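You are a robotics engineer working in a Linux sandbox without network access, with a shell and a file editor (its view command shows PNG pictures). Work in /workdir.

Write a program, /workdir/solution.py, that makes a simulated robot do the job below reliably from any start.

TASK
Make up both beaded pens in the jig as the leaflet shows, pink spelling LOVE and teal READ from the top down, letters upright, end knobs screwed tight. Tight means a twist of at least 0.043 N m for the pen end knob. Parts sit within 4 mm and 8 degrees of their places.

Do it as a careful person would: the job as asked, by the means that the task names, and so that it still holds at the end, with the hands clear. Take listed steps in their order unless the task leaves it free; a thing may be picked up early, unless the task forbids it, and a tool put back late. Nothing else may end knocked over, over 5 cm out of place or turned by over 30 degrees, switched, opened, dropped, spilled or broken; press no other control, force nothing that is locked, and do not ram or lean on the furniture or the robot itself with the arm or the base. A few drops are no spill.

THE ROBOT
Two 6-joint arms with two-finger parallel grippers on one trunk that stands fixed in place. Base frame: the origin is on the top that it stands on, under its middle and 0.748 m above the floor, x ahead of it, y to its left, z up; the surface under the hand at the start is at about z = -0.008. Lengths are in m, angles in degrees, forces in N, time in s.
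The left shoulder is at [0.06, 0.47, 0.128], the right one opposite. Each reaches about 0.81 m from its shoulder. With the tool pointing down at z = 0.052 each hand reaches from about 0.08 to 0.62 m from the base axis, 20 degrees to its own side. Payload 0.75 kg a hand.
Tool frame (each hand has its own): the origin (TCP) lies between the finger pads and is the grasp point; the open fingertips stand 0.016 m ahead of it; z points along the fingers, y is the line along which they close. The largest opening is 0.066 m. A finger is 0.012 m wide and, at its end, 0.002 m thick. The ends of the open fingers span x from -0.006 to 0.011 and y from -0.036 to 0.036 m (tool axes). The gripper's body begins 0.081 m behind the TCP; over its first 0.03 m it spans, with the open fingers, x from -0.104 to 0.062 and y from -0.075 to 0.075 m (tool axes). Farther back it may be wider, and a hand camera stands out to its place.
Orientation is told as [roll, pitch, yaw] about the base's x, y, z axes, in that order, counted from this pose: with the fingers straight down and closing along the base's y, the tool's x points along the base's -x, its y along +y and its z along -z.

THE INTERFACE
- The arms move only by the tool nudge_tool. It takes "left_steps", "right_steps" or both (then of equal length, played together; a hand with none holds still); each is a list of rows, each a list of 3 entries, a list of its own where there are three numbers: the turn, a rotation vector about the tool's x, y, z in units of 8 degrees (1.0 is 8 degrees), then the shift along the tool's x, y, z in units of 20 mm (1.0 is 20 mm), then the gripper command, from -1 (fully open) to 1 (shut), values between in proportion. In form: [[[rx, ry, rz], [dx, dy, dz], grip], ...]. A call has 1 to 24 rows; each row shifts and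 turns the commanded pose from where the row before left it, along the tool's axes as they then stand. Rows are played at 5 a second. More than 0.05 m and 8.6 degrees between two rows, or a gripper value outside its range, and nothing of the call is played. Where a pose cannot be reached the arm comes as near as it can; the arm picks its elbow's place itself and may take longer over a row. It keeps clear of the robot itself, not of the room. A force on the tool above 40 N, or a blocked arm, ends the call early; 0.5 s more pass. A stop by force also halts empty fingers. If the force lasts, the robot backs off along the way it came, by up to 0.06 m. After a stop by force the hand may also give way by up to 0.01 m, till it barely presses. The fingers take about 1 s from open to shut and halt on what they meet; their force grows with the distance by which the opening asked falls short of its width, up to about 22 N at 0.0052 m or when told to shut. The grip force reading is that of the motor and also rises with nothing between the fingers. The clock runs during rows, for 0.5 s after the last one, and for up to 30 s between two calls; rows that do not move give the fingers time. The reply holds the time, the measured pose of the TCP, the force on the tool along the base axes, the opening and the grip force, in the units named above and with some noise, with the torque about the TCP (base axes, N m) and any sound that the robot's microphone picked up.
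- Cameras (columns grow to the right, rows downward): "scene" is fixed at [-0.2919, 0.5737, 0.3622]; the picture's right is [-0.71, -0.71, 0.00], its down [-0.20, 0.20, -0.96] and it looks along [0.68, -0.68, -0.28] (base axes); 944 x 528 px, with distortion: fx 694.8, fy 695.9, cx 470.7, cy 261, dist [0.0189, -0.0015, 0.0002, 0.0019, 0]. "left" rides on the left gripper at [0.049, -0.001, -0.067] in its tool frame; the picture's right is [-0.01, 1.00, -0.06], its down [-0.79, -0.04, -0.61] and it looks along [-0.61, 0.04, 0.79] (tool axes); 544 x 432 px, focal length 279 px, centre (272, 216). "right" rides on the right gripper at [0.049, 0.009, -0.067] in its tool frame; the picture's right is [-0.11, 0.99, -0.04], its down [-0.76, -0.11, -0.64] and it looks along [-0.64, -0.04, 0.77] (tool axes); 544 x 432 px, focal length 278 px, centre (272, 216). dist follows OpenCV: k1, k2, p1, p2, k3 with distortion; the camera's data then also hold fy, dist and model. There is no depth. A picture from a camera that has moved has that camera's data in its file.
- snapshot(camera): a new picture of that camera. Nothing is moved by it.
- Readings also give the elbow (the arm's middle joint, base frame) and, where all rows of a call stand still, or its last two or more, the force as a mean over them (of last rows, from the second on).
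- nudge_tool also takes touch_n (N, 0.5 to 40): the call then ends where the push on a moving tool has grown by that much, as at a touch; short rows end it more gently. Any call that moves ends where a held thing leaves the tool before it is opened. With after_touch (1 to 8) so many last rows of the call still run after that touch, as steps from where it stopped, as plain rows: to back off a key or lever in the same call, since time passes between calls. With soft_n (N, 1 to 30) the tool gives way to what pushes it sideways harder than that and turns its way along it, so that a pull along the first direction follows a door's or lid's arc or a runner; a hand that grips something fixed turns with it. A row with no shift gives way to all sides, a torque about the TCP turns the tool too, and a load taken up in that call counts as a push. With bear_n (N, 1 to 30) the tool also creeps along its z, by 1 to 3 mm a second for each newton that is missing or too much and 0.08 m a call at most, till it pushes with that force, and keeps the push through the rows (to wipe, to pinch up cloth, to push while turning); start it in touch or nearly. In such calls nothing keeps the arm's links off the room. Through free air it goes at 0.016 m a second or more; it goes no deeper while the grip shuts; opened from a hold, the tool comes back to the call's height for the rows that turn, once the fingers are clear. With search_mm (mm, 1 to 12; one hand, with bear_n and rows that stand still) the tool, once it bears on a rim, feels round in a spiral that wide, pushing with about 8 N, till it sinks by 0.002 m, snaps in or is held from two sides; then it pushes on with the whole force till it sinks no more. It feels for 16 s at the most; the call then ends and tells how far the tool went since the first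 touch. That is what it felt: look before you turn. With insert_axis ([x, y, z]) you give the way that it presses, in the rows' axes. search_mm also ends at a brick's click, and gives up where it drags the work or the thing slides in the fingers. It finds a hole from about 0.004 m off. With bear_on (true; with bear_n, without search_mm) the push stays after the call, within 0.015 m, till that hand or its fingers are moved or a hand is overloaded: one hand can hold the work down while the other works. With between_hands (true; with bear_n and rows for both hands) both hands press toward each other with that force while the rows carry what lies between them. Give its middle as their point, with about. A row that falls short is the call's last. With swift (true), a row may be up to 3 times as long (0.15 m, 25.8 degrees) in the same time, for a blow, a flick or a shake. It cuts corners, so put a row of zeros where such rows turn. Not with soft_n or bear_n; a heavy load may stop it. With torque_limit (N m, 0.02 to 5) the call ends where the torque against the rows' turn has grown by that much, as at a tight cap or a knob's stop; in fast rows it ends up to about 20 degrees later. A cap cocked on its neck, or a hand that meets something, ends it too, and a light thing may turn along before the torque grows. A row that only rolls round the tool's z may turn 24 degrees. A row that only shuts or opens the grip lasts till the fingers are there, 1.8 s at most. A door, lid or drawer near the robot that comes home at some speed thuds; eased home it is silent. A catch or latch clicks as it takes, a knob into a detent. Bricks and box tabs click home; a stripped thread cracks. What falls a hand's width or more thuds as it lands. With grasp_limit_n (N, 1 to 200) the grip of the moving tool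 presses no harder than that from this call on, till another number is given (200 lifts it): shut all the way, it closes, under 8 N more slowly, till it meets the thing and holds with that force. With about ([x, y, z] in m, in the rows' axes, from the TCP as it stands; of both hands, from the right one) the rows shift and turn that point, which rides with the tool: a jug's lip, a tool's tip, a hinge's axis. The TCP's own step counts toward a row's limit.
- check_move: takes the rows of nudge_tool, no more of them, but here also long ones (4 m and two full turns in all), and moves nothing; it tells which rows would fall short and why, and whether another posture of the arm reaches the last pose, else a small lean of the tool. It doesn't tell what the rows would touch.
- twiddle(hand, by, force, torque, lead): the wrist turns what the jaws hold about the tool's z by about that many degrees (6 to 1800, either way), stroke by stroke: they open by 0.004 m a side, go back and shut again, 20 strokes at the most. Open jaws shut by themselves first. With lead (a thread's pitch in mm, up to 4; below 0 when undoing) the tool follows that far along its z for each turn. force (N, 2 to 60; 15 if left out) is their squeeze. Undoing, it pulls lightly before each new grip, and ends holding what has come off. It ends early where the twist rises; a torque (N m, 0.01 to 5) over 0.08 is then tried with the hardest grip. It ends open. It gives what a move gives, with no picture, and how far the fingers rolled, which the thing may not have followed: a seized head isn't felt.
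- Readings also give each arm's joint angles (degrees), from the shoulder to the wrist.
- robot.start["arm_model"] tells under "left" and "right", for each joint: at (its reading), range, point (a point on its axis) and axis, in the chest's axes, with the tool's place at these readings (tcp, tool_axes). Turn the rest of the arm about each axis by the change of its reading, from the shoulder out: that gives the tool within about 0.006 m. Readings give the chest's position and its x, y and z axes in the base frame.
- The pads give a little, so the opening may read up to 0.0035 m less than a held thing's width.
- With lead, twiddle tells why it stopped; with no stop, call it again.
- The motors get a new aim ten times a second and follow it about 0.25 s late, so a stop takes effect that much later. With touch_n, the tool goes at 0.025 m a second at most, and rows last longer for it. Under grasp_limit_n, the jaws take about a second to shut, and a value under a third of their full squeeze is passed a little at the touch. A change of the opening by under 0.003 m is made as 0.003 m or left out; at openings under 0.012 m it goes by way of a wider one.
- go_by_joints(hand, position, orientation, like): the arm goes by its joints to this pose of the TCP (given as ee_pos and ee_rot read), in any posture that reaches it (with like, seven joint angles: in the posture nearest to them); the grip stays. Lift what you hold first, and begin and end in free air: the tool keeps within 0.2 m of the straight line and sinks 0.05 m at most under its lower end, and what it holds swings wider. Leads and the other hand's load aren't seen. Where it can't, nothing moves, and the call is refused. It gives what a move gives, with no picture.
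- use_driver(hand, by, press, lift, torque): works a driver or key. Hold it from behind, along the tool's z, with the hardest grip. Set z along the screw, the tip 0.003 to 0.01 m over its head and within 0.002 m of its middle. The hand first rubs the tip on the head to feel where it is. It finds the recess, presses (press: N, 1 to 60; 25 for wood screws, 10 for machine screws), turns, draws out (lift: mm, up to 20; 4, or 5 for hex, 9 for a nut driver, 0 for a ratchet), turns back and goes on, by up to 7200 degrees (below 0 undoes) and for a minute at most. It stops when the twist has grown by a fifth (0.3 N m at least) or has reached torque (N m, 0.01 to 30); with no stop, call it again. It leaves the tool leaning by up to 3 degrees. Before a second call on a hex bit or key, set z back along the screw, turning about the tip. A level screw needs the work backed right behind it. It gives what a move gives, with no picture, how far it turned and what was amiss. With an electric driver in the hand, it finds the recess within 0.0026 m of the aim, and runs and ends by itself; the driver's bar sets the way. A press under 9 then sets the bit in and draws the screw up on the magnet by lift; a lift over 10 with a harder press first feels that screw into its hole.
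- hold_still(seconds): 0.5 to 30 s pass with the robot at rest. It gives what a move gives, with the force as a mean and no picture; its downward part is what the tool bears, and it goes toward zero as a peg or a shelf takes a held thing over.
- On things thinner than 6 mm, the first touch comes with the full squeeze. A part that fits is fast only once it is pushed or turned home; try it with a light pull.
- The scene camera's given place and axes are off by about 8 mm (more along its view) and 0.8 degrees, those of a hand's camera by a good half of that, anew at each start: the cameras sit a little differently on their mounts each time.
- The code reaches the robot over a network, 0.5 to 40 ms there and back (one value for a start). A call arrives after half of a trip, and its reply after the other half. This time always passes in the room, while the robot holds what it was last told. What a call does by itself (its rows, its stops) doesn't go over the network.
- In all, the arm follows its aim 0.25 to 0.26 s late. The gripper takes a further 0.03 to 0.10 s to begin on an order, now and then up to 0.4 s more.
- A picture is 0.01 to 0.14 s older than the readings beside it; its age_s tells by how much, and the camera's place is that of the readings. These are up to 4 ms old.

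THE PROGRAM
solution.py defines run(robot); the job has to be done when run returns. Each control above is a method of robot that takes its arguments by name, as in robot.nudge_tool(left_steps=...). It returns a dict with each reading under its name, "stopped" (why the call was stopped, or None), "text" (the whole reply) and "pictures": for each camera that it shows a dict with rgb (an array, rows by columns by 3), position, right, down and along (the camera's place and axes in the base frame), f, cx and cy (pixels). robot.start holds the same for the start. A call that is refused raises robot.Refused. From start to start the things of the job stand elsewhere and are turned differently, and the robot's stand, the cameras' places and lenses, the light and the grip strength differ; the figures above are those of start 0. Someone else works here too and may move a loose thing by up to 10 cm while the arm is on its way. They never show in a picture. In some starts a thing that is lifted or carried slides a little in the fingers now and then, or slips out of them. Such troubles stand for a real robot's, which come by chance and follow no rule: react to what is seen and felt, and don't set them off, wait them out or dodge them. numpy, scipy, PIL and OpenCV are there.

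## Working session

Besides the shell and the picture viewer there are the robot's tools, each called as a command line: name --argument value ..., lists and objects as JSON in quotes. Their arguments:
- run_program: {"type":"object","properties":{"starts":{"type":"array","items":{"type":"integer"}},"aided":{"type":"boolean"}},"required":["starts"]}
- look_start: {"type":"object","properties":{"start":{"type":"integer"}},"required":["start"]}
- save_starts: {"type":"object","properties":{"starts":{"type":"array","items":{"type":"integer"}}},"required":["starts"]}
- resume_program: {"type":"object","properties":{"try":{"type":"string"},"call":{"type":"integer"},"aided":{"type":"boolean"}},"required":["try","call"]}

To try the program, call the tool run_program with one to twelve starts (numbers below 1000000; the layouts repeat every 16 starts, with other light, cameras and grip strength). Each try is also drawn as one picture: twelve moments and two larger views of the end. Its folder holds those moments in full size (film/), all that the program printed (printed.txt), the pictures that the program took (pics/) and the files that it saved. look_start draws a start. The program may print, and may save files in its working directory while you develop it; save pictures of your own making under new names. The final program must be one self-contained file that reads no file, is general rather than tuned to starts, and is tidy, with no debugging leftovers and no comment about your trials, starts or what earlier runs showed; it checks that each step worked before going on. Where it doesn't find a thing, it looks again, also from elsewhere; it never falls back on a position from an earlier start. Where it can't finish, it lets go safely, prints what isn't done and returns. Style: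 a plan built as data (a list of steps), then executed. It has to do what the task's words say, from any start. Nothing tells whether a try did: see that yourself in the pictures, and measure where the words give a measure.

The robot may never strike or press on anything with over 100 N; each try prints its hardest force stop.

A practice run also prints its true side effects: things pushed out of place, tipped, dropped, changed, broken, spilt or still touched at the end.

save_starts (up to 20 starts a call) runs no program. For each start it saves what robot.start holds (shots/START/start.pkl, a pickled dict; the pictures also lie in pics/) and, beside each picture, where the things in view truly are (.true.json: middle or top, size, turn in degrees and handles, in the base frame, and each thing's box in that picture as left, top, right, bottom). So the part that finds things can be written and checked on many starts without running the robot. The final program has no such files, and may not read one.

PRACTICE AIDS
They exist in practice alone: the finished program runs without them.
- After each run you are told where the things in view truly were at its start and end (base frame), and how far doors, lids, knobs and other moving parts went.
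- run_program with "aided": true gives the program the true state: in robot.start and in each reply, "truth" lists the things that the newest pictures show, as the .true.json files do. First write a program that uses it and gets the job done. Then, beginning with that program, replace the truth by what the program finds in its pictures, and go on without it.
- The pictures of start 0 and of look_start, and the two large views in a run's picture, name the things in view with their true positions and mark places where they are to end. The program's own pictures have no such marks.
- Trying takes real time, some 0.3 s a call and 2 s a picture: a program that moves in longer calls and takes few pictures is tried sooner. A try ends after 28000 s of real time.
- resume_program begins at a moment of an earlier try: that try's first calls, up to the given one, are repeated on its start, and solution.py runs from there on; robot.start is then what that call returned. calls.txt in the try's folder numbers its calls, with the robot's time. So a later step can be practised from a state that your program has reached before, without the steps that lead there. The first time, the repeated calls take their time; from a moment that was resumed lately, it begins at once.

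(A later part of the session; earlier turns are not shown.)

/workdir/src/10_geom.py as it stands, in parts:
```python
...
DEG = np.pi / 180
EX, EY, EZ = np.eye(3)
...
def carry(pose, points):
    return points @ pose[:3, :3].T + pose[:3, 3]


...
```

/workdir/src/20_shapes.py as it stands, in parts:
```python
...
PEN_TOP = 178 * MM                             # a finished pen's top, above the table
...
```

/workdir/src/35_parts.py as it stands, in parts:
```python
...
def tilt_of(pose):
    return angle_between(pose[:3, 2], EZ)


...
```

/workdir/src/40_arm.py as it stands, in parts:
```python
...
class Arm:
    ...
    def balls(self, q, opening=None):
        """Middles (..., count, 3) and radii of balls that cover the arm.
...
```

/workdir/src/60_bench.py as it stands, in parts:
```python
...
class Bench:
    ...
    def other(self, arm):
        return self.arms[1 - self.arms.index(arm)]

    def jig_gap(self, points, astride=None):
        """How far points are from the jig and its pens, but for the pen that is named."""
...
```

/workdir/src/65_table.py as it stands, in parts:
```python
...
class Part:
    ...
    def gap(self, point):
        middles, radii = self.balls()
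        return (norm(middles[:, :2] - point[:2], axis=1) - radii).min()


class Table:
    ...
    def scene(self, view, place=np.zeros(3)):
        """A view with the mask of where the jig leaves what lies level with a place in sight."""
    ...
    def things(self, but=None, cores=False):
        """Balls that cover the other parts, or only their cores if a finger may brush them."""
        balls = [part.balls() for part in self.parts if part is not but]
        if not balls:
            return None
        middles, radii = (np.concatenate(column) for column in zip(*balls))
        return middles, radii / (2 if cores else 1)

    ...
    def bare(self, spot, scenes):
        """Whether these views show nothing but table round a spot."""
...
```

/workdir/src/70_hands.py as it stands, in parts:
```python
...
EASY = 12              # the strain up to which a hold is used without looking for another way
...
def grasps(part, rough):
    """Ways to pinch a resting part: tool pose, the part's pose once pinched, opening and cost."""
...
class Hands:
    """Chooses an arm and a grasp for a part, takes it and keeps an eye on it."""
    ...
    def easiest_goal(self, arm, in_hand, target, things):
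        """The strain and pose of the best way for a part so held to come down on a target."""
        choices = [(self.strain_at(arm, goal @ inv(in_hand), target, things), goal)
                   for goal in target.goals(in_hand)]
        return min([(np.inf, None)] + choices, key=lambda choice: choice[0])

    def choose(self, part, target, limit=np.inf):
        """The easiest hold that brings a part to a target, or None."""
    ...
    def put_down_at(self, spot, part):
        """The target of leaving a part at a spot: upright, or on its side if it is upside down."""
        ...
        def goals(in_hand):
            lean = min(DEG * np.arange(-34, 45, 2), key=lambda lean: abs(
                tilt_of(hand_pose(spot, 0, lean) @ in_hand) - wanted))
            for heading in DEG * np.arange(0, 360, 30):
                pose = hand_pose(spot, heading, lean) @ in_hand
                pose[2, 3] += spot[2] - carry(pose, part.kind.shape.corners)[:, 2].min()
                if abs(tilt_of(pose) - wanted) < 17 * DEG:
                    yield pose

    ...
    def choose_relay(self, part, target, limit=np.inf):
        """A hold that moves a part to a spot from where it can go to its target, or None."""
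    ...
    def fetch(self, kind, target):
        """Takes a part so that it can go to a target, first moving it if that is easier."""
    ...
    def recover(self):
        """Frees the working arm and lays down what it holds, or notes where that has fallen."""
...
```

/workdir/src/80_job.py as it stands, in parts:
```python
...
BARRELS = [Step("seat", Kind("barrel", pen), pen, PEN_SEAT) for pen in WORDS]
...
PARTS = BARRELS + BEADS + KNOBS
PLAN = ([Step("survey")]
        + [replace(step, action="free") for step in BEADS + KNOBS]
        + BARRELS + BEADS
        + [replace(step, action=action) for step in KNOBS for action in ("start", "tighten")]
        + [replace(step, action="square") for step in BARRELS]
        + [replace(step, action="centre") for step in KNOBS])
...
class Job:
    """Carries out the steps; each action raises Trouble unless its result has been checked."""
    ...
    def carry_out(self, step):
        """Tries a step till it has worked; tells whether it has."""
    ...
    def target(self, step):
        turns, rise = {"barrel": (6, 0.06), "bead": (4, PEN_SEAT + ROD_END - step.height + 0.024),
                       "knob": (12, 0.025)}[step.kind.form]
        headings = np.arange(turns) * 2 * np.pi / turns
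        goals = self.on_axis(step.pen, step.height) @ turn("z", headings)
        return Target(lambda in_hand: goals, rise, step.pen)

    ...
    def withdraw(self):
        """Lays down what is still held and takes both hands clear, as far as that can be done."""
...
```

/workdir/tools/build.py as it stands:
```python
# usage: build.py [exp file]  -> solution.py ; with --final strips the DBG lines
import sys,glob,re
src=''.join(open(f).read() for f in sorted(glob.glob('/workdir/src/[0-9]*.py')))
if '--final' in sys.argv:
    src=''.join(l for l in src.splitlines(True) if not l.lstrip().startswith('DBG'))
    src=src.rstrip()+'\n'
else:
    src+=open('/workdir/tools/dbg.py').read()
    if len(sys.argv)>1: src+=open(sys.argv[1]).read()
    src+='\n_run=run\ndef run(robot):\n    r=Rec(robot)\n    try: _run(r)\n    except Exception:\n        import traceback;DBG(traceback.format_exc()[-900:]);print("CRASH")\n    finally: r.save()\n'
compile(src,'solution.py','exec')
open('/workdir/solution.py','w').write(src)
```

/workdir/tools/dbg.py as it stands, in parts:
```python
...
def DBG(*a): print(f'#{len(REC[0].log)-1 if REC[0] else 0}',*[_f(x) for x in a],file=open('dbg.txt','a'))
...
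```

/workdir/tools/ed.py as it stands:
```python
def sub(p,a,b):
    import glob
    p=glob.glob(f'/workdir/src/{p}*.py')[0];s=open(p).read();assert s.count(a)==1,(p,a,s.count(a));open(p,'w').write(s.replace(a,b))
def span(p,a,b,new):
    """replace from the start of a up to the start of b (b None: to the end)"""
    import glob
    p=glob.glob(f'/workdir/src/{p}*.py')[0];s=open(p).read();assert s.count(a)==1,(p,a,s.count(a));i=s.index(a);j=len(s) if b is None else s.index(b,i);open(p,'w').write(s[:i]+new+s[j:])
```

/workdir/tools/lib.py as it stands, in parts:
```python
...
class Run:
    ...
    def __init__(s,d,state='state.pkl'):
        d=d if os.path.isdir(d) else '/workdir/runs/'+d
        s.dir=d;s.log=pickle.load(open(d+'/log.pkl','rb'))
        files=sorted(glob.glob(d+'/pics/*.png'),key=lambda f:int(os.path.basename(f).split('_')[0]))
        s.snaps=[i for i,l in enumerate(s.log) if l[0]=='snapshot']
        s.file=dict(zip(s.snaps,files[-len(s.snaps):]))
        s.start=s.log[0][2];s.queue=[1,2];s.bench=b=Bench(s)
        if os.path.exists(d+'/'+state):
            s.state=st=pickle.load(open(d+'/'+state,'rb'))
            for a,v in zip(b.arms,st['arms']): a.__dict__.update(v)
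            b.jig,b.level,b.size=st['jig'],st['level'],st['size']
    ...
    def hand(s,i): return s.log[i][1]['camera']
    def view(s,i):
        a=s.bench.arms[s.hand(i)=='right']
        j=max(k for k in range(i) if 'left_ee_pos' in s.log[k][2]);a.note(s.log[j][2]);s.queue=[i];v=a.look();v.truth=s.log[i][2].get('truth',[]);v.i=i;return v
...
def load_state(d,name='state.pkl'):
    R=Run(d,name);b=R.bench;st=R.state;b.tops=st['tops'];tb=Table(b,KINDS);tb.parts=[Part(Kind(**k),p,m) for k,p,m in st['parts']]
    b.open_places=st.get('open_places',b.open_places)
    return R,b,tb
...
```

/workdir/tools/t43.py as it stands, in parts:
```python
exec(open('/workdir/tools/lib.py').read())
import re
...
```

```bash
cd /workdir && md5sum solution.py && cat tools/p.py && python - <<'E'
import glob,os,json,numpy as np
num=lambda f:int(os.path.basename(f).split('_')[0])
F=sorted(glob.glob('runs/046_start166/pics/*.json'),key=num);last=None;out=[]
for f in F:
    if 90<num(f)<640:
        p=np.array(json.load(open(f))['position'])
        if last is None or np.linalg.norm(p-last)>.05: out.append(f"{os.path.basename(f).split('.')[0][:5]}({p[0]:.2f},{p[1]:.2f},{p[2]:.2f})");last=p
print(' '.join(out))
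E
cat src/65_table.py
```

```text
cde5c82f39b37476a344b31565e813b6  solution.py
# usage: p.py cols scale run from to [step] -> montage of pics by file number (no log needed)
import sys,glob,os,cv2,numpy as np
cols=int(sys.argv[1]);sc=float(sys.argv[2]);d='/workdir/runs/'+sys.argv[3].replace('_','_start');a,b=map(int,sys.argv[4:6]);st=int(sys.argv[6]) if len(sys.argv)>6 else 1
num=lambda f:int(os.path.basename(f).split('_')[0])
T={int(l.split()[0]):l.split()[1] for l in open(d+'/calls.txt') if l.split() and l.split()[0].isdigit()}
ims=[]
for f in [f for f in sorted(glob.glob(d+'/pics/*.png'),key=num) if a<=num(f)<=b][::st]:
    im=cv2.imread(f)[::-1,::-1].copy();im=cv2.resize(im,None,fx=sc,fy=sc,interpolation=cv2.INTER_CUBIC if sc>1 else cv2.INTER_AREA)
    cv2.putText(im,f'{os.path.basename(f)[:-4]} {T.get(num(f))}',(3,14),0,.45,(255,255,0),1);ims.append(im)
while len(ims)%cols: ims.append(ims[0]*0)
cv2.imwrite('/workdir/v/a.png',np.vstack([np.hstack(ims[i:i+cols]) for i in range(0,len(ims),cols)]));print(len(ims))
092_r(0.18,-0.10,0.17) 095_r(0.20,-0.04,0.22) 098_r(0.23,0.03,0.24) 100_r(0.26,0.10,0.25) 104_r(0.29,-0.05,0.25) 106_r(0.38,-0.06,0.24) 109_r(0.43,0.00,0.25) 111_r(0.39,-0.18,0.14) 113_r(0.31,-0.17,0.17) 117_r(0.23,0.06,0.17) 126_l(0.36,0.15,0.12) 128_l(0.33,0.06,0.12) 141_l(0.36,0.06,0.08) 147_l(0.35,0.05,0.13) 151_l(0.12,0.02,0.12) 160_l(0.20,0.22,0.14) 162_l(0.11,0.25,0.13) 165_l(0.14,0.13,0.16) 180_l(0.27,0.01,0.12) 198_l(0.21,-0.08,0.15) 212_l(0.28,0.17,0.16) 214_l(0.34,0.18,0.15) 216_l(0.24,0.12,0.15) 219_l(0.40,0.17,0.16) 223_l(0.23,0.05,0.15) 229_r(0.09,-0.10,0.12) 232_r(0.16,-0.18,0.13) 237_l(0.22,-0.06,0.14) 254_l(0.28,0.17,0.16) 256_l(0.34,0.18,0.15) 259_l(0.24,0.12,0.15) 261_l(0.40,0.17,0.16) 264_l(0.22,0.06,0.15) 269_r(0.10,-0.10,0.11) 271_r(0.16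,-0.18,0.12) 274_r(0.18,-0.10,0.15) 287_r(0.28,-0.05,0.16) 289_r(0.23,-0.01,0.15) 291_r(0.34,-0.07,0.15) 293_r(0.21,0.06,0.16) 296_r(0.41,-0.05,0.15) 300_r(0.09,-0.10,0.11) 302_r(0.16,-0.18,0.12) 307_l(0.22,-0.06,0.14) 323_l(0.28,0.17,0.16) 325_l(0.34,0.18,0.15) 327_l(0.24,0.12,0.16) 330_l(0.40,0.17,0.15) 333_l(0.22,0.06,0.16) 337_r(0.09,-0.10,0.11) 339_r(0.16,-0.18,0.12) 344_r(0.20,-0.08,0.15) 360_r(0.28,-0.05,0.15) 362_r(0.23,-0.01,0.16) 364_r(0.34,-0.07,0.15) 366_r(0.21,0.06,0.16) 369_r(0.41,-0.05,0.15) 372_r(0.09,-0.10,0.12) 375_r(0.16,-0.18,0.12) 378_r(0.16,-0.07,0.14) 398_r(0.26,0.02,0.13) 430_r(0.28,-0.05,0.15) 434_l(0.23,0.25,0.12) 437_l(0.14,0.27,0.13) 440_l(0.18,0.15,0.16) 456_l(0.27,0.02,0.13) 475_l(0.23,-0.02,0.16) 480_r(0.12,-0.03,0.12) 482_r(0.19,-0.11,0.12) 488_l(0.23,0.10,0.10) 504_l(0.30,0.14,0.26) 506_l(0.37,0.15,0.26) 539_l(0.28,0.17,0.20) 542_r(0.21,-0.13,0.12) 544_r(0.24,-0.23,0.13) 547_r(0.34,-0.25,0.10) 570_r(0.37,-0.11,0.26) 572_r(0.30,-0.11,0.26) 602_r(0.27,-0.14,0.20) 605_l(0.22,0.12,0.12) 608_l(0.17,0.04,0.12) 611_l(0.18,0.09,0.11) 622_l(0.20,0.08,0.06) 628_l(0.18,0.09,0.11) 631_l(0.30,0.14,0.26) 633_l(0.38,0.14,0.26)
# ---------------------------------------------------------------- the loose parts

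LOOKALIKES = {Kind("knob", "gold"): (Kind("bead", "yellow", "A"), Kind("bead", "orange", "O"))}
SURE = {"bead": 0.68, "knob": 0.68, "barrel": 0.55}     # the mark that close views must give
# Places on and behind the jig (in its frame) that a sweep over the table does not show.
NOOKS = MM * np.array([[0, 0, 21], [20, 68, 21], [20, -68, 21], [50, 28, 8], [50, -28, 8]])


@dataclass(eq=False)
class Part:
    kind: Kind
    pose: np.ndarray
    mark: float

    @property
    def place(self):
        return self.pose[:3, 3]

    def balls(self, pose=None):
        """Middles and radii of balls that cover the part."""
        pen = [(z, 7 if abs(z) < 40 else 3) for z in range(-48, 105, 10)]
        heights, radii = MM * np.array(pen if self.kind.form == "barrel" else [(0, 10.5)]).T
        return carry(self.pose if pose is None else pose, np.outer(heights, EZ)), radii

    def gap(self, point):
        middles, radii = self.balls()
        return (norm(middles[:, :2] - point[:2], axis=1) - radii).min()


class Table:
    """Keeps track of the parts that are still to be used."""

    def __init__(self, bench, kinds):
        self.bench, self.kinds = bench, list(kinds)
        self.overview, self.parts, self.doubtful = [], [], []

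    def level_under(self, place):
        """The height of the jig's plate if a place is over it, else that of the table."""
        local = carry(inv(self.bench.jig), place)
        on_plate = np.array_equal(local[:2], np.clip(local, *PLATE)[:2])
        return self.bench.level + on_plate * self.bench.size * PLATE[1, 2]

    def scene(self, view, place=np.zeros(3)):
        """A view with the mask of where the jig leaves what lies level with a place in sight."""
        jig, tops = self.bench.jig, self.bench.tops
        hulls = [carry(jig, PLATE_HULL)] * int(self.level_under(place) == self.bench.level)
        for paint, y in SOCKET_Y.items():
            pen = prism_corners(polygon(14 * MM, 6), SOCKET_TOP, tops[paint])
            hulls += [carry(jig @ shift(y * EY), hull) for hull in (SOCKET_HULL, pen)]
        return view, view.clear(hulls)

    def survey(self, views, tilts=(0,)):
        """Lists what looks like the parts; the surest kinds claim their places first."""
        self.overview = scenes = [self.scene(view) for view in views]
        self.parts, self.doubtful = [], []
        for kind in sorted(dict.fromkeys(self.kinds),
                           key=lambda kind: (kind.paint == "white", kind.form == "knob")):
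            found = []
            for mark, pose in sightings(scenes, kind, self.bench.level, self.bench.size, tilts):
                if mark > 0.35 and all(part.gap(pose[:3, 3]) > 3 * MM for part in self.parts):
                    found.append(Part(kind, pose, mark))
                    share = self.measure(found[-1], showing(scenes, kind, pose) or scenes)
                    astray = max(norm(pose[:3, 3] - self.bench.jig[:3, 3]) - 0.35, 0)
                    found[-1].mark = 0.6 * mark + 0.4 * share - astray
            found.sort(key=lambda part: -part.mark)
            self.parts += found[:self.kinds.count(kind)]
            self.doubtful += found[self.kinds.count(kind):]

    def measure(self, part, scenes):
        """Sets a part's pose by its edges in some views; gives the share of them that is found."""
        sights = [sight_of(view, part.kind, clear) for view, clear in scenes]
        if part.kind.form != "barrel":
            shows_heading = part.kind.form == "bead" or on_side(part.pose)
            sigma = [4, 4, 0.5, 0.1, 0.1, 10 if shows_heading else 0.1]
            part.pose, fit = fit_pose(sights, part.pose, sigma, reaches=(5, 4, 3, 3, 2, 2))
            return fit.share()
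        sigma = [5, 5, 5, 1, 6, 0.1]
        part.pose, fit = fit_pose(sights, part.pose, sigma, part.pose, (8, 6, 4, 3, 2, 2))
        part.pose = max((part.pose, part.pose @ turn("y", np.pi)),
                        key=lambda pen: find_rod_end(scenes, pen, 0.06, np.full(3, 2 * MM))[1])
        return fit.share()

    def things(self, but=None, cores=False):
        """Balls that cover the other parts, or only their cores if a finger may brush them."""
        balls = [part.balls() for part in self.parts if part is not but]
        if not balls:
            return None
        middles, radii = (np.concatenate(column) for column in zip(*balls))
        return middles, radii / (2 if cores else 1)

    def outlooks(self, place):
        """Cost, arm, tool pose and ray of the ways to see a place aslant and past the jig."""
        bench = self.bench
        for arm, distance, lean, aside in itertools.product(
                bench.arms, (0.16, 0.2, 0.25), (20, 35, 5, -10), range(-90, 91, 30)):
            pose = arm.aimed_at(place, distance, arm.bearing(place) + aside * DEG, lean * DEG)
            if bench.can_be(arm, pose, 0.01, opening=0.05):
                ray = pose[:3, :3] @ GAZE
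                past = bench.jig_gap(place - np.outer(np.arange(0.02, distance, 0.005), ray)).min()
                cost = (max(12 - past / MM, 0) + 50 * distance + abs(lean - 23) / 10
                        + abs(aside) / 90 + 5 * norm(place - shoulder(arm.hand)))
                yield cost, arm, pose, ray

    def look_at(self, place):
        """Two scenes of a place, from different sides where that can be done."""
        def cost(pair):
            apart = angle_between(pair[0][3], pair[1][3])
            return pair[0][0] + pair[1][0] - 12 * min(apart, 30 * DEG)

        pairs = [pair for pair in itertools.combinations_with_replacement(self.outlooks(place), 2)
                 if pair[0][1] is pair[1][1]]
        scenes = []
        for _, arm, pose, _ in min(pairs, default=(), key=cost):
            self.bench.go(arm, pose, 0.05)
            scenes.append(self.scene(arm.look(), place))
        return scenes

    def examine(self, kind, pose, scenes):
        """The way of lying at about this place that agrees best with close views."""
        scenes, place, ways = showing(scenes, kind, pose) or scenes, pose[:3, 3], []
        for tilt in {"barrel": (0,), "bead": (0, 90), "knob": (0, 90, 180)}[kind.form]:
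            poses = [pose] if kind.form == "barrel" else list(
                ways_to_lie(kind, place, self.level_under(place), self.bench.size, (tilt,)))
            rough = max((judge(view, kind, poses, clear, 4 * MM) for view, clear in scenes),
                        key=lambda result: result[0])
            part = Part(kind, rough[1], 0)
            share = self.measure(part, scenes)
            for flip in (0, np.pi)[:1 + (kind.form == "bead")]:
                way = part.pose @ turn("x", flip)
                alike = np.mean([judge(view, kind, [way], clear, MM)[0] for view, clear in scenes])
                mark = 0.7 * alike + 0.3 * share - 0.04 * (tilt_of(way) > 45 * DEG)
                if kind.form == "bead":
                    mark = 0.5 * mark + 0.5 * reading(scenes, kind, way)
                DBG("  examine", kind, round(tilt_of(way) / DEG), part.place, alike, share, mark) if mark > 0.7 or tilt + flip == 0 else 0
                ways.append(Part(kind, way, mark))
        return max(ways, key=lambda part: part.mark)

    def confirm(self, kind, place):
        """The part of a kind that close views show at or near a place, or None."""
        scenes, level = self.look_at(place), self.level_under(place)
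        found = sightings(scenes, kind, level, self.bench.size, (0, 90))
        found.sort(key=lambda sighting: max(norm(sighting[1][:3, 3] - place), 0.025))
        for mark, pose in found:
            if mark < 0.42 or self.level_under(pose[:3, 3]) != level:
                continue
            part, close = self.examine(kind, pose, scenes), scenes
            if part.mark > SURE[kind.form] - 0.18 and norm((part.place - place)[:2]) > 0.035:
                close = self.look_at(part.place) or scenes
                part = self.examine(kind, part.pose, close)
            rivals = (self.examine(rival, part.pose, close) for rival in LOOKALIKES.get(kind, ()))
            DBG("confirm", kind, part.place, tilt_of(part.pose) / DEG, part.mark)
            if part.mark > SURE[kind.form] and all(rival.mark < SURE["bead"] for rival in rivals):
                return part
        return None

    def places_to_look(self, kind, order):
        """Where a part was last seen, then whatever looks like it on the table, and the jig."""
        for aside in (None, (0, 0), (0.04, 0.07), (-0.04, -0.08)):
            if aside:
                views = [view for arm in self.bench.arms for view in self.bench.sweep(arm, aside)]
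                self.survey(views, (0, 90))
            for guess in (sorted((part for part in self.parts if part.kind == kind), key=order)
                          + [part for part in self.doubtful if part.kind == kind][:4]):
                yield guess.place
                for known in (self.parts, self.doubtful):
                    known[:] = [part for part in known if part is not guess]
            if aside:
                yield from carry(self.bench.jig, NOOKS)

    def find(self, kind, order):
        """Looks for a part of a kind; of like parts, that with the lowest order comes first."""
        for place in self.places_to_look(kind, order):
            part = self.confirm(kind, place)
            if part:
                self.parts = [other for other in self.parts if other.gap(part.place) > 0
                              and not (other.kind == kind and other.gap(place) < 0)] + [part]
                self.bench.open_places.append(part.place.copy())
                return part
        raise Trouble(f"the {kind} was not found")

    def bare(self, spot, scenes):
        """Whether these views show nothing but table round a spot."""
        grid = spot + MM * np.mgrid[-32:33:1.5, -32:33:1.5, :1].reshape(3, -1).T
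        busy = []
        for view, clear in scenes:
            pixels = view.pixels(grid)
            if sample(clear, pixels).mean() > 0.9:
                slope = norm([sample(image, pixels) for image in view.slopes], axis=(0, 2))
                busy.append(np.mean(slope > 0.08 * np.median(sample(view.rgb, pixels))))
        return min(busy, default=1) < 0.004

    def free_spots(self):
        """Places to put a part down, those that both arms reach first."""
        bench = self.bench
        spots = [np.array([x, y, bench.level]) for x in np.arange(0.16, 0.41, 0.04)
                 for y in np.arange(-0.32, 0.33, 0.04)]
        for spot in sorted(spots, key=lambda spot: norm(spot - [0.2, bench.jig[1, 3] / 4, 0])):
            local = carry(inv(bench.jig), spot)
            if (norm(local - np.clip(local, *PLATE)) > 0.06
                    and all(part.gap(spot) > 0.035 for part in self.parts)
                    and self.bare(spot, self.overview)):
                yield spot
```

```bash
cd /workdir && python - <<'E'
import glob,os,cv2,json,numpy as np
num=lambda f:int(os.path.basename(f).split('_')[0]);d='runs/046_start166'
F=sorted(glob.glob(d+'/pics/*.png'),key=num);ims=[]
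for n in (179,197,211,232,253,286,322,359,397):
    f=[f for f in F if num(f)<=n][-1];p=json.load(open(f[:-3]+'json'))['position']
    im=cv2.imread(f)[::-1,::-1].copy();im=cv2.resize(im,None,fx=.8,fy=.8,interpolation=cv2.INTER_AREA);cv2.putText(im,f'{os.path.basename(f)[:-4]} {p}',(3,14),0,.45,(255,255,0),1);ims.append(im)
cv2.imwrite('v/a.png',np.vstack([np.hstack(ims[i:i+3]) for i in (0,3,6)]))
for a,b in ((235,254),(272,287),(376,398)):
    print([(num(f),*np.round(np.array(json.load(open(f[:-3]+'json'))['position'])*1000).astype(int).tolist()) for f in F if a<num(f)<b])
E
```

```text
[(237, 223, -57, 142), (239, 216, -67, 126), (241, 216, -68, 122), (242, 216, -68, 122), (245, 214, -76, 102)]
[(274, 177, -97, 146), (276, 175, -100, 112), (278, 174, -102, 108), (279, 174, -102, 108)]
[(378, 163, -66, 141), (380, 162, -77, 119), (382, 163, -77, 119), (383, 163, -77, 119), (385, 161, -88, 101), (387, 161, -89, 98), (389, 162, -85, 99), (391, 162, -86, 98), (395, 163, -62, 148)]
```

View /workdir/v/a.png

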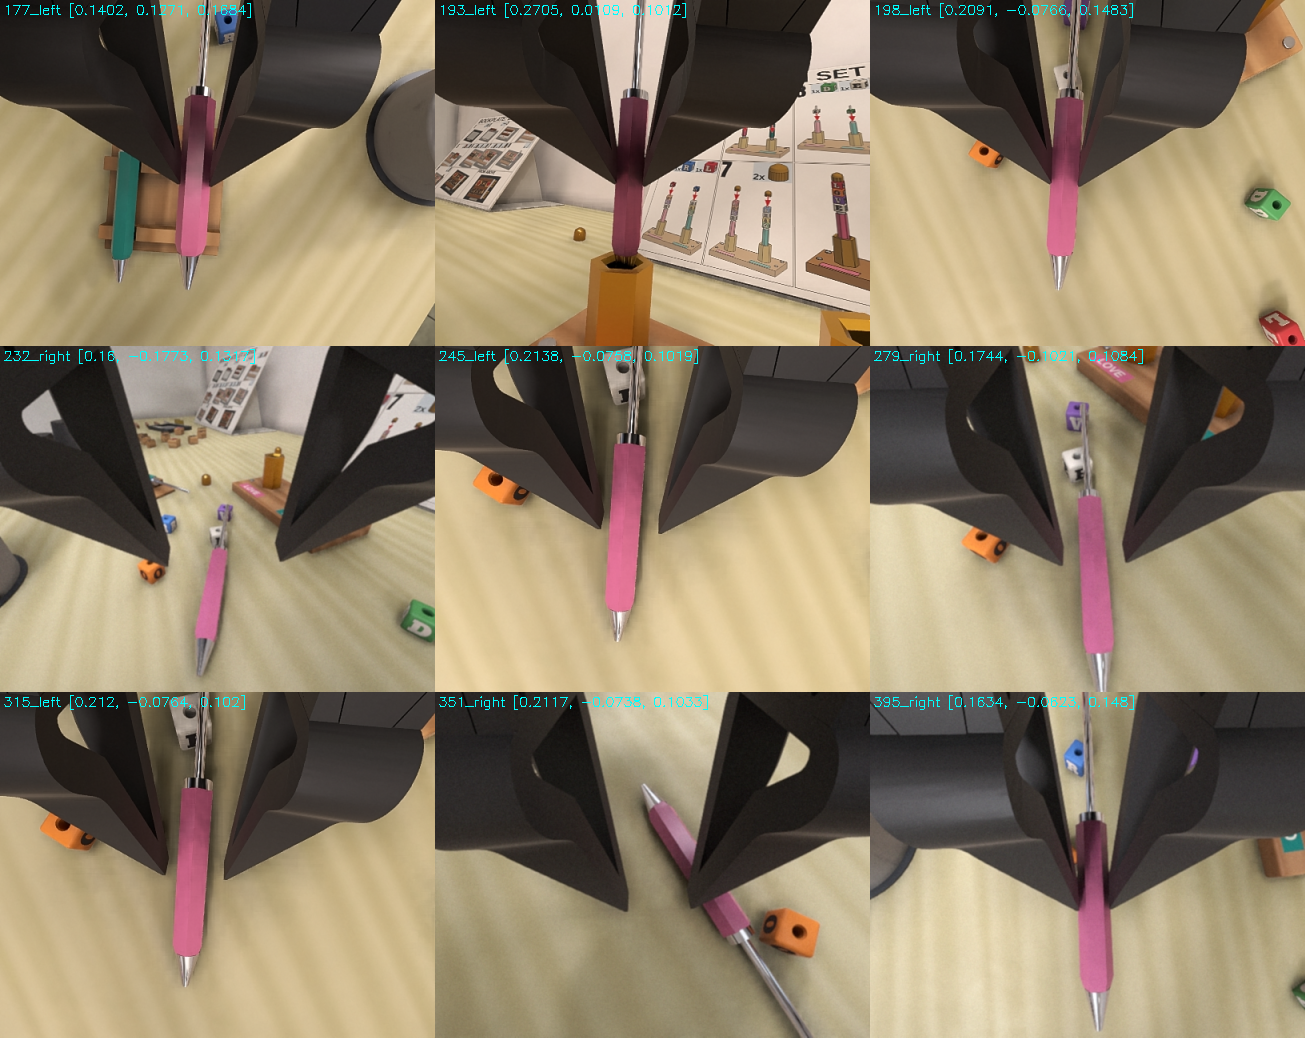

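```bash
cd /workdir && python - <<'E'
import glob,os,cv2,json,numpy as np
num=lambda f:int(os.path.basename(f).split('_')[0]);d='runs/046_start165'
F=sorted(glob.glob(d+'/pics/*.json'),key=num);last=None;out=[];ln=0
for f in F:
    if 1380<num(f)<1620:
        p=np.array(json.load(open(f))['position'])
        if last is None or np.linalg.norm(p-last)>.04 or num(f)-ln>9: out.append(f"{os.path.basename(f).split('.')[0][:6]}({p[0]:.2f},{p[1]:.2f},{p[2]:.3f})");last=p
        ln=num(f)
print(' '.join(out))
E
```

```text
1382_r(0.40,-0.14,0.253) 1418_r(0.40,-0.14,0.251) 1455_r(0.27,-0.26,0.262) 1461_r(0.40,-0.14,0.253) 1494_r(0.40,-0.14,0.255) 1533_l(0.35,0.00,0.142) 1589_l(0.36,0.00,0.192) 1609_l(0.36,0.00,0.147)
```

```bash
cd /workdir && python - <<'E'
import glob,os,cv2,json,numpy as np
num=lambda f:int(os.path.basename(f).split('_')[0]);d='runs/046_start165'
F=[f for f in sorted(glob.glob(d+'/pics/*.png'),key=num) if 1415<num(f)<1465];print([num(f) for f in F])
k=[num(f) for f in F].index(1455);ims=[]
for f in [F[0]]+F[k-5:k+2]:
    p=json.load(open(f[:-3]+'json'))['position']
    im=cv2.imread(f)[::-1,::-1][150:420,170:380];im=cv2.resize(im,None,fx=1.4,fy=1.4,interpolation=cv2.INTER_CUBIC);cv2.putText(im,f'{num(f)} {p}',(3,14),0,.45,(255,255,0),1);ims.append(im)
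cv2.imwrite('v/a.png',np.vstack([np.hstack(ims[i:i+4]) for i in (0,4)]))
E
grep -h "wind 20" runs/045_start149/dbg.txt | tail -12 | sed 's/.*wind 20 \([-0-9.]*\).*\(\[.*\] \[.*\]\)/\1 \2/'; grep -h strokes runs/045_start149/dbg.txt
```

```text
[1418, 1420, 1422, 1455, 1461, 1463]
0.012 [0.1 0.7 -1.] [0.147 -0.615 -0.22]
0.01 [2. 1.6 0.] [-0.2 -0.727 -0.514]
0.007 [3.1 4.7 1.7] [-0.035 0.341 -0.528]
0.013 [2.3 3.6 4.4] [0.314 0.551 -0.233]
0.012 [2.2 3.4 1.7] [-0.191 0.894 -0.619]
0.063 [0.4 0.4 0.1] [-0.524 0.037 -0.628]
0.008 [2.2 0.5 -1.] [-1.015 -0.911 -0.435]
0.018 [3. 3.8 -0.4] [-0.238 -0.12 1.133]
0.012 [2.1 2.5 -0.3] [0.07 0.002 -0.162]
0.019 [0.3 0.3 0.6] [-0.686 0.11 0.751]
0.016 [1.6 1.8 1.] [-0.77 -1.503 -0.044]
0.083 [2. 2.8 0.2] [-0.229 0.339 -0.149]
#847   strokes right 47. 47
#1154   strokes right 47. 47Traceback (most recent call last):
  File "<stdin>", line 8, in <module>
    return _nx.concatenate(arrs, 1, dtype=dtype, casting=casting)
           ~~~~~~~~~~~~~~~^^^^^^^^^^^^^^^^^^^^^^^^^^^^^^^^^^^^^^^
ValueError: need at least one array to concatenate
```

View /workdir/v/a.png

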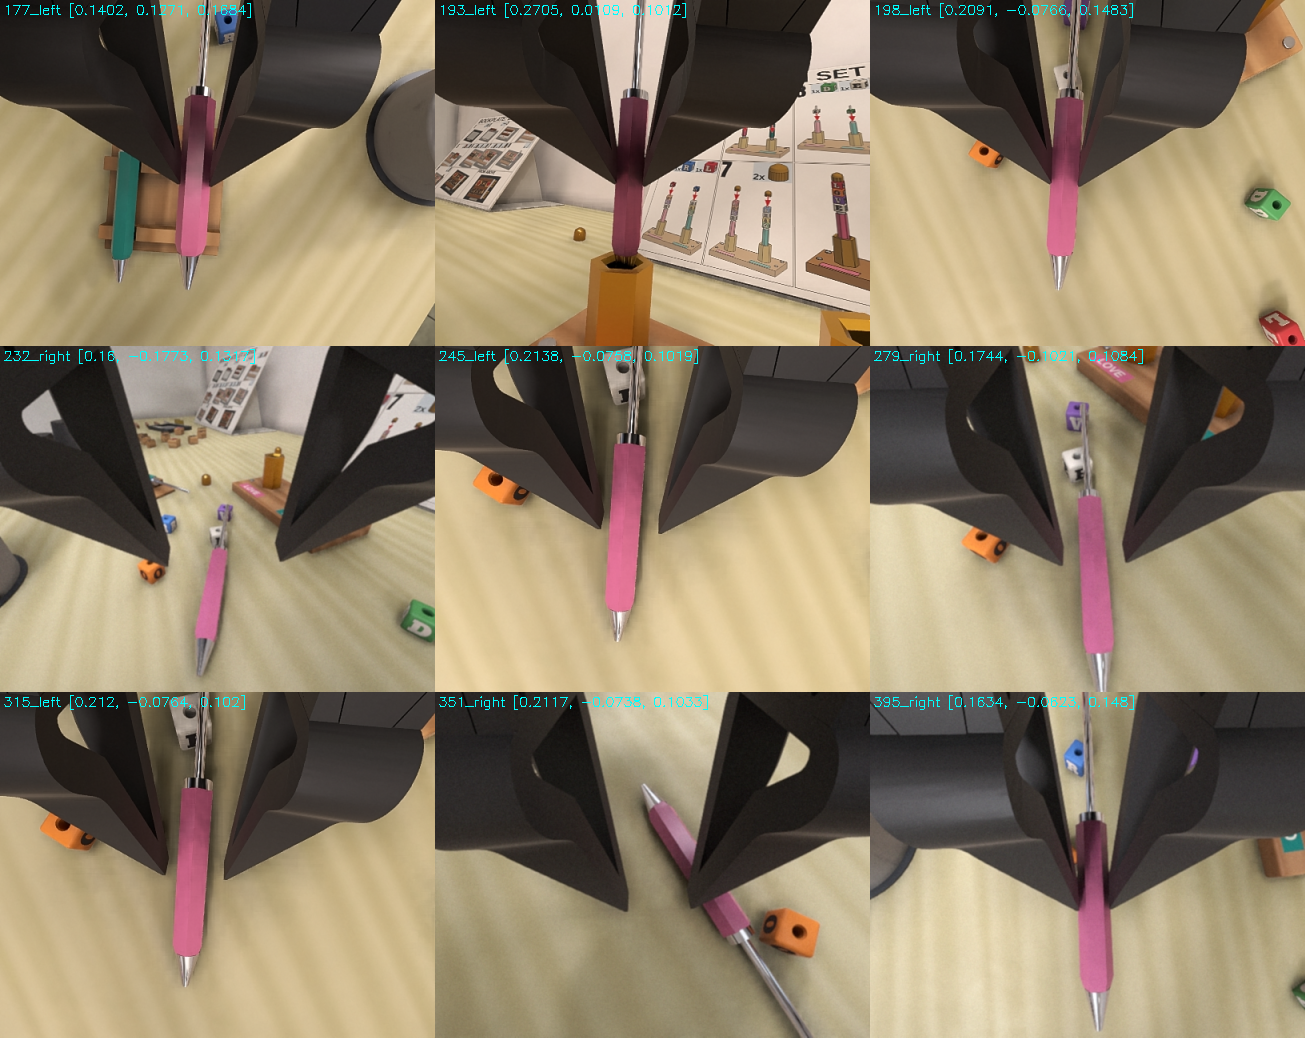

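```bash
cd /workdir && python - <<'E'
exec(open('/workdir/tools/ed.py').read())
sub('65','''    def free_spots(self):
''','''    def has_room(self, part, pose):
        """Whether a part laid down at this pose is clear of other things from end to end."""
        middles, _ = part.balls(pose)
        gaps = [other.gap(point) for other in self.parts if other is not part for point in middles]
        return min(*gaps, *self.bench.jig_gap(middles), 1) > 0.018 and (
            part.kind.form != "barrel" or self.bare(carry(pose, 0.08 * EZ), self.overview))

    def free_spots(self):
''')
sub('70','''                if abs(tilt_of(pose) - wanted) < 17 * DEG:
''','''                if abs(tilt_of(pose) - wanted) < 17 * DEG and self.table.has_room(part, pose):
''')
E
cat > tools/t44.py <<'E'
exec(open('/workdir/tools/lib.py').read())
import re
done=set()
for d in sorted(glob.glob('/workdir/runs/0[34]*_start*/s11.pkl'),reverse=True):
    d=os.path.dirname(d);n=int(d.split('start')[1])%16
    if n in done or n%4!=int(sys.argv[1]) or not os.path.exists(d+'/s1.pkl') or not os.path.exists(d+'/log.pkl') or not os.path.isdir(d+'/pics'): continue
    done.add(n);R,b,tb=load_state(d,'s11.pkl');tb.overview=[tb.scene(R.view(i)) for i in R.snaps[6:18]]
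    job=Job.__new__(Job);job.bench,job.table=b,tb;H=job.hands=Hands(b,tb);out=[];t0=time.time()
    for step in BARRELS:
        part=[p for p in tb.parts if p.kind==step.kind][0];tb.parts.remove(part);spots=list(tb.free_spots())
        for arm in b.arms:
            in_hand=inv(next(grasps(part,False))[0])@part.pose;ok=[]
            for k,spot in enumerate(spots):
                _,goal=H.easiest_goal(arm,in_hand,H.put_down_at(spot,part),tb.things())
                if goal is not None: ok.append((k,goal))
            h=ok and H.choose(Part(part.kind,ok[0][1],1),job.target(step))
            out.append(f"{arm.hand[0]} {len(ok)}/{len(spots)} #{ok[0][0] if ok else '-'} {round(h.strain) if h else 'x'}")
        tb.parts.append(part);t1=time.time();h=H.choose(part,job.target(step));r=(not h or h.strain>=EASY) and H.choose_relay(part,job.target(step),h.strain-5 if h else np.inf)
        out.append(f"[{round(h.strain) if h else 'x'} {round(r.strain) if r else r} {time.time()-t1:.0f}s]");tb.parts.remove(part);b.tops[step.pen]=PEN_TOP
    print(n,' '.join(out),flush=True)
E
for i in 0 1 2 3; do OMP_NUM_THREADS=1 timeout 550 python tools/t44.py $i > v/t44_$i.txt 2>&1 & done; wait; cat v/t44_?.txt | sort -n
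```

```text
         ~~~~~~~~~~~~~~~~~~~~~~~~~~~~~~~~~~~~~~~~~~^^^
         ~~~~~~~~~~~~~~~~~~~~~~~~~~~~~~~~~~~~~~~~~~^^^
    part=[p for p in tb.parts if p.kind==step.kind][0];tb.parts.remove(part);spots=list(tb.free_spots())
    part=[p for p in tb.parts if p.kind==step.kind][0];tb.parts.remove(part);spots=list(tb.free_spots())
  File "/workdir/tools/t44.py", line 10, in <module>
  File "/workdir/tools/t44.py", line 10, in <module>
0 l 21/37 #0 7 r 23/37 #1 8 [6 False 0s] l 21/37 #0 7 r 23/37 #1 7 [5 False 0s]
IndexError: list index out of range
IndexError: list index out of range
Traceback (most recent call last):
Traceback (most recent call last):
1 l 31/39 #0 7 r 29/39 #0 6 [6 False 0s] l 31/39 #0 7 r 29/39 #0 6 [6 False 0s]
3 l 31/55 #0 7 r 45/55 #0 8 [6 False 0s] l 31/55 #0 7 r 45/55 #0 7 [5 False 0s]
4 l 33/51 #0 8 r 34/51 #0 9 [5 False 0s] l 33/51 #0 8 r 32/51 #0 8 [6 False 0s]
5 l 31/46 #0 6 r 27/46 #0 6 [6 False 0s] l 31/46 #0 6 r 27/46 #0 6 [8 False 0s]
7 l 26/50 #0 8 r 38/50 #0 8 [7 False 0s] l 26/50 #0 7 r 38/50 #0 7 [6 False 0s]
8 l 35/59 #0 8 r 44/59 #0 8 [5 False 0s] l 35/59 #0 8 r 45/59 #0 7 [5 False 0s]
10 l 34/44 #0 8 r 35/44 #0 7 [7 False 0s] l 34/44 #0 8 r 35/44 #0 7 [7 False 0s]
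11 l 38/62 #0 8 r 42/62 #0 8 [6 False 0s] l 38/62 #0 8 r 42/62 #0 8 [7 False 0s]
12 l 24/53 #0 7 r 39/53 #0 7 [5 False 0s] l 24/53 #0 7 r 40/53 #0 7 [5 False 0s]
13 l 24/43 #2 7 r 23/43 #0 8 [5 False 0s] l 24/43 #2 6 r 23/43 #0 7 [6 False 0s]
14 l 34/54 #0 7 r 40/54 #0 7 [6 False 0s] l 33/54 #0 7 r 39/54 #0 7 [7 False 0s]
15 l 30/54 #0 9 r 30/54 #0 9 [6 False 0s] l 30/54 #0 8 r 31/54 #0 8 [6 False 0s]
```

```bash
cd /workdir && cat > exp/e19.py <<'E'

def run(robot):
    job=Job(robot)
    for step in PLAN[:13]:
        if step.action=='seat':
            job.table.kinds=[l.kind for l in PARTS[PARTS.index(step):]]
            try:
                job.hands.fetch(step.kind,job.target(step));job.hands.recover();DBG('LAID',job.table.parts[-1].place,job.bench.level)
            except Trouble as t: DBG('TROUBLE rehearsal',t)
        job.carry_out(step)
    job.withdraw()
E
python tools/build.py exp/e19.py
```

```text
(no output)
```

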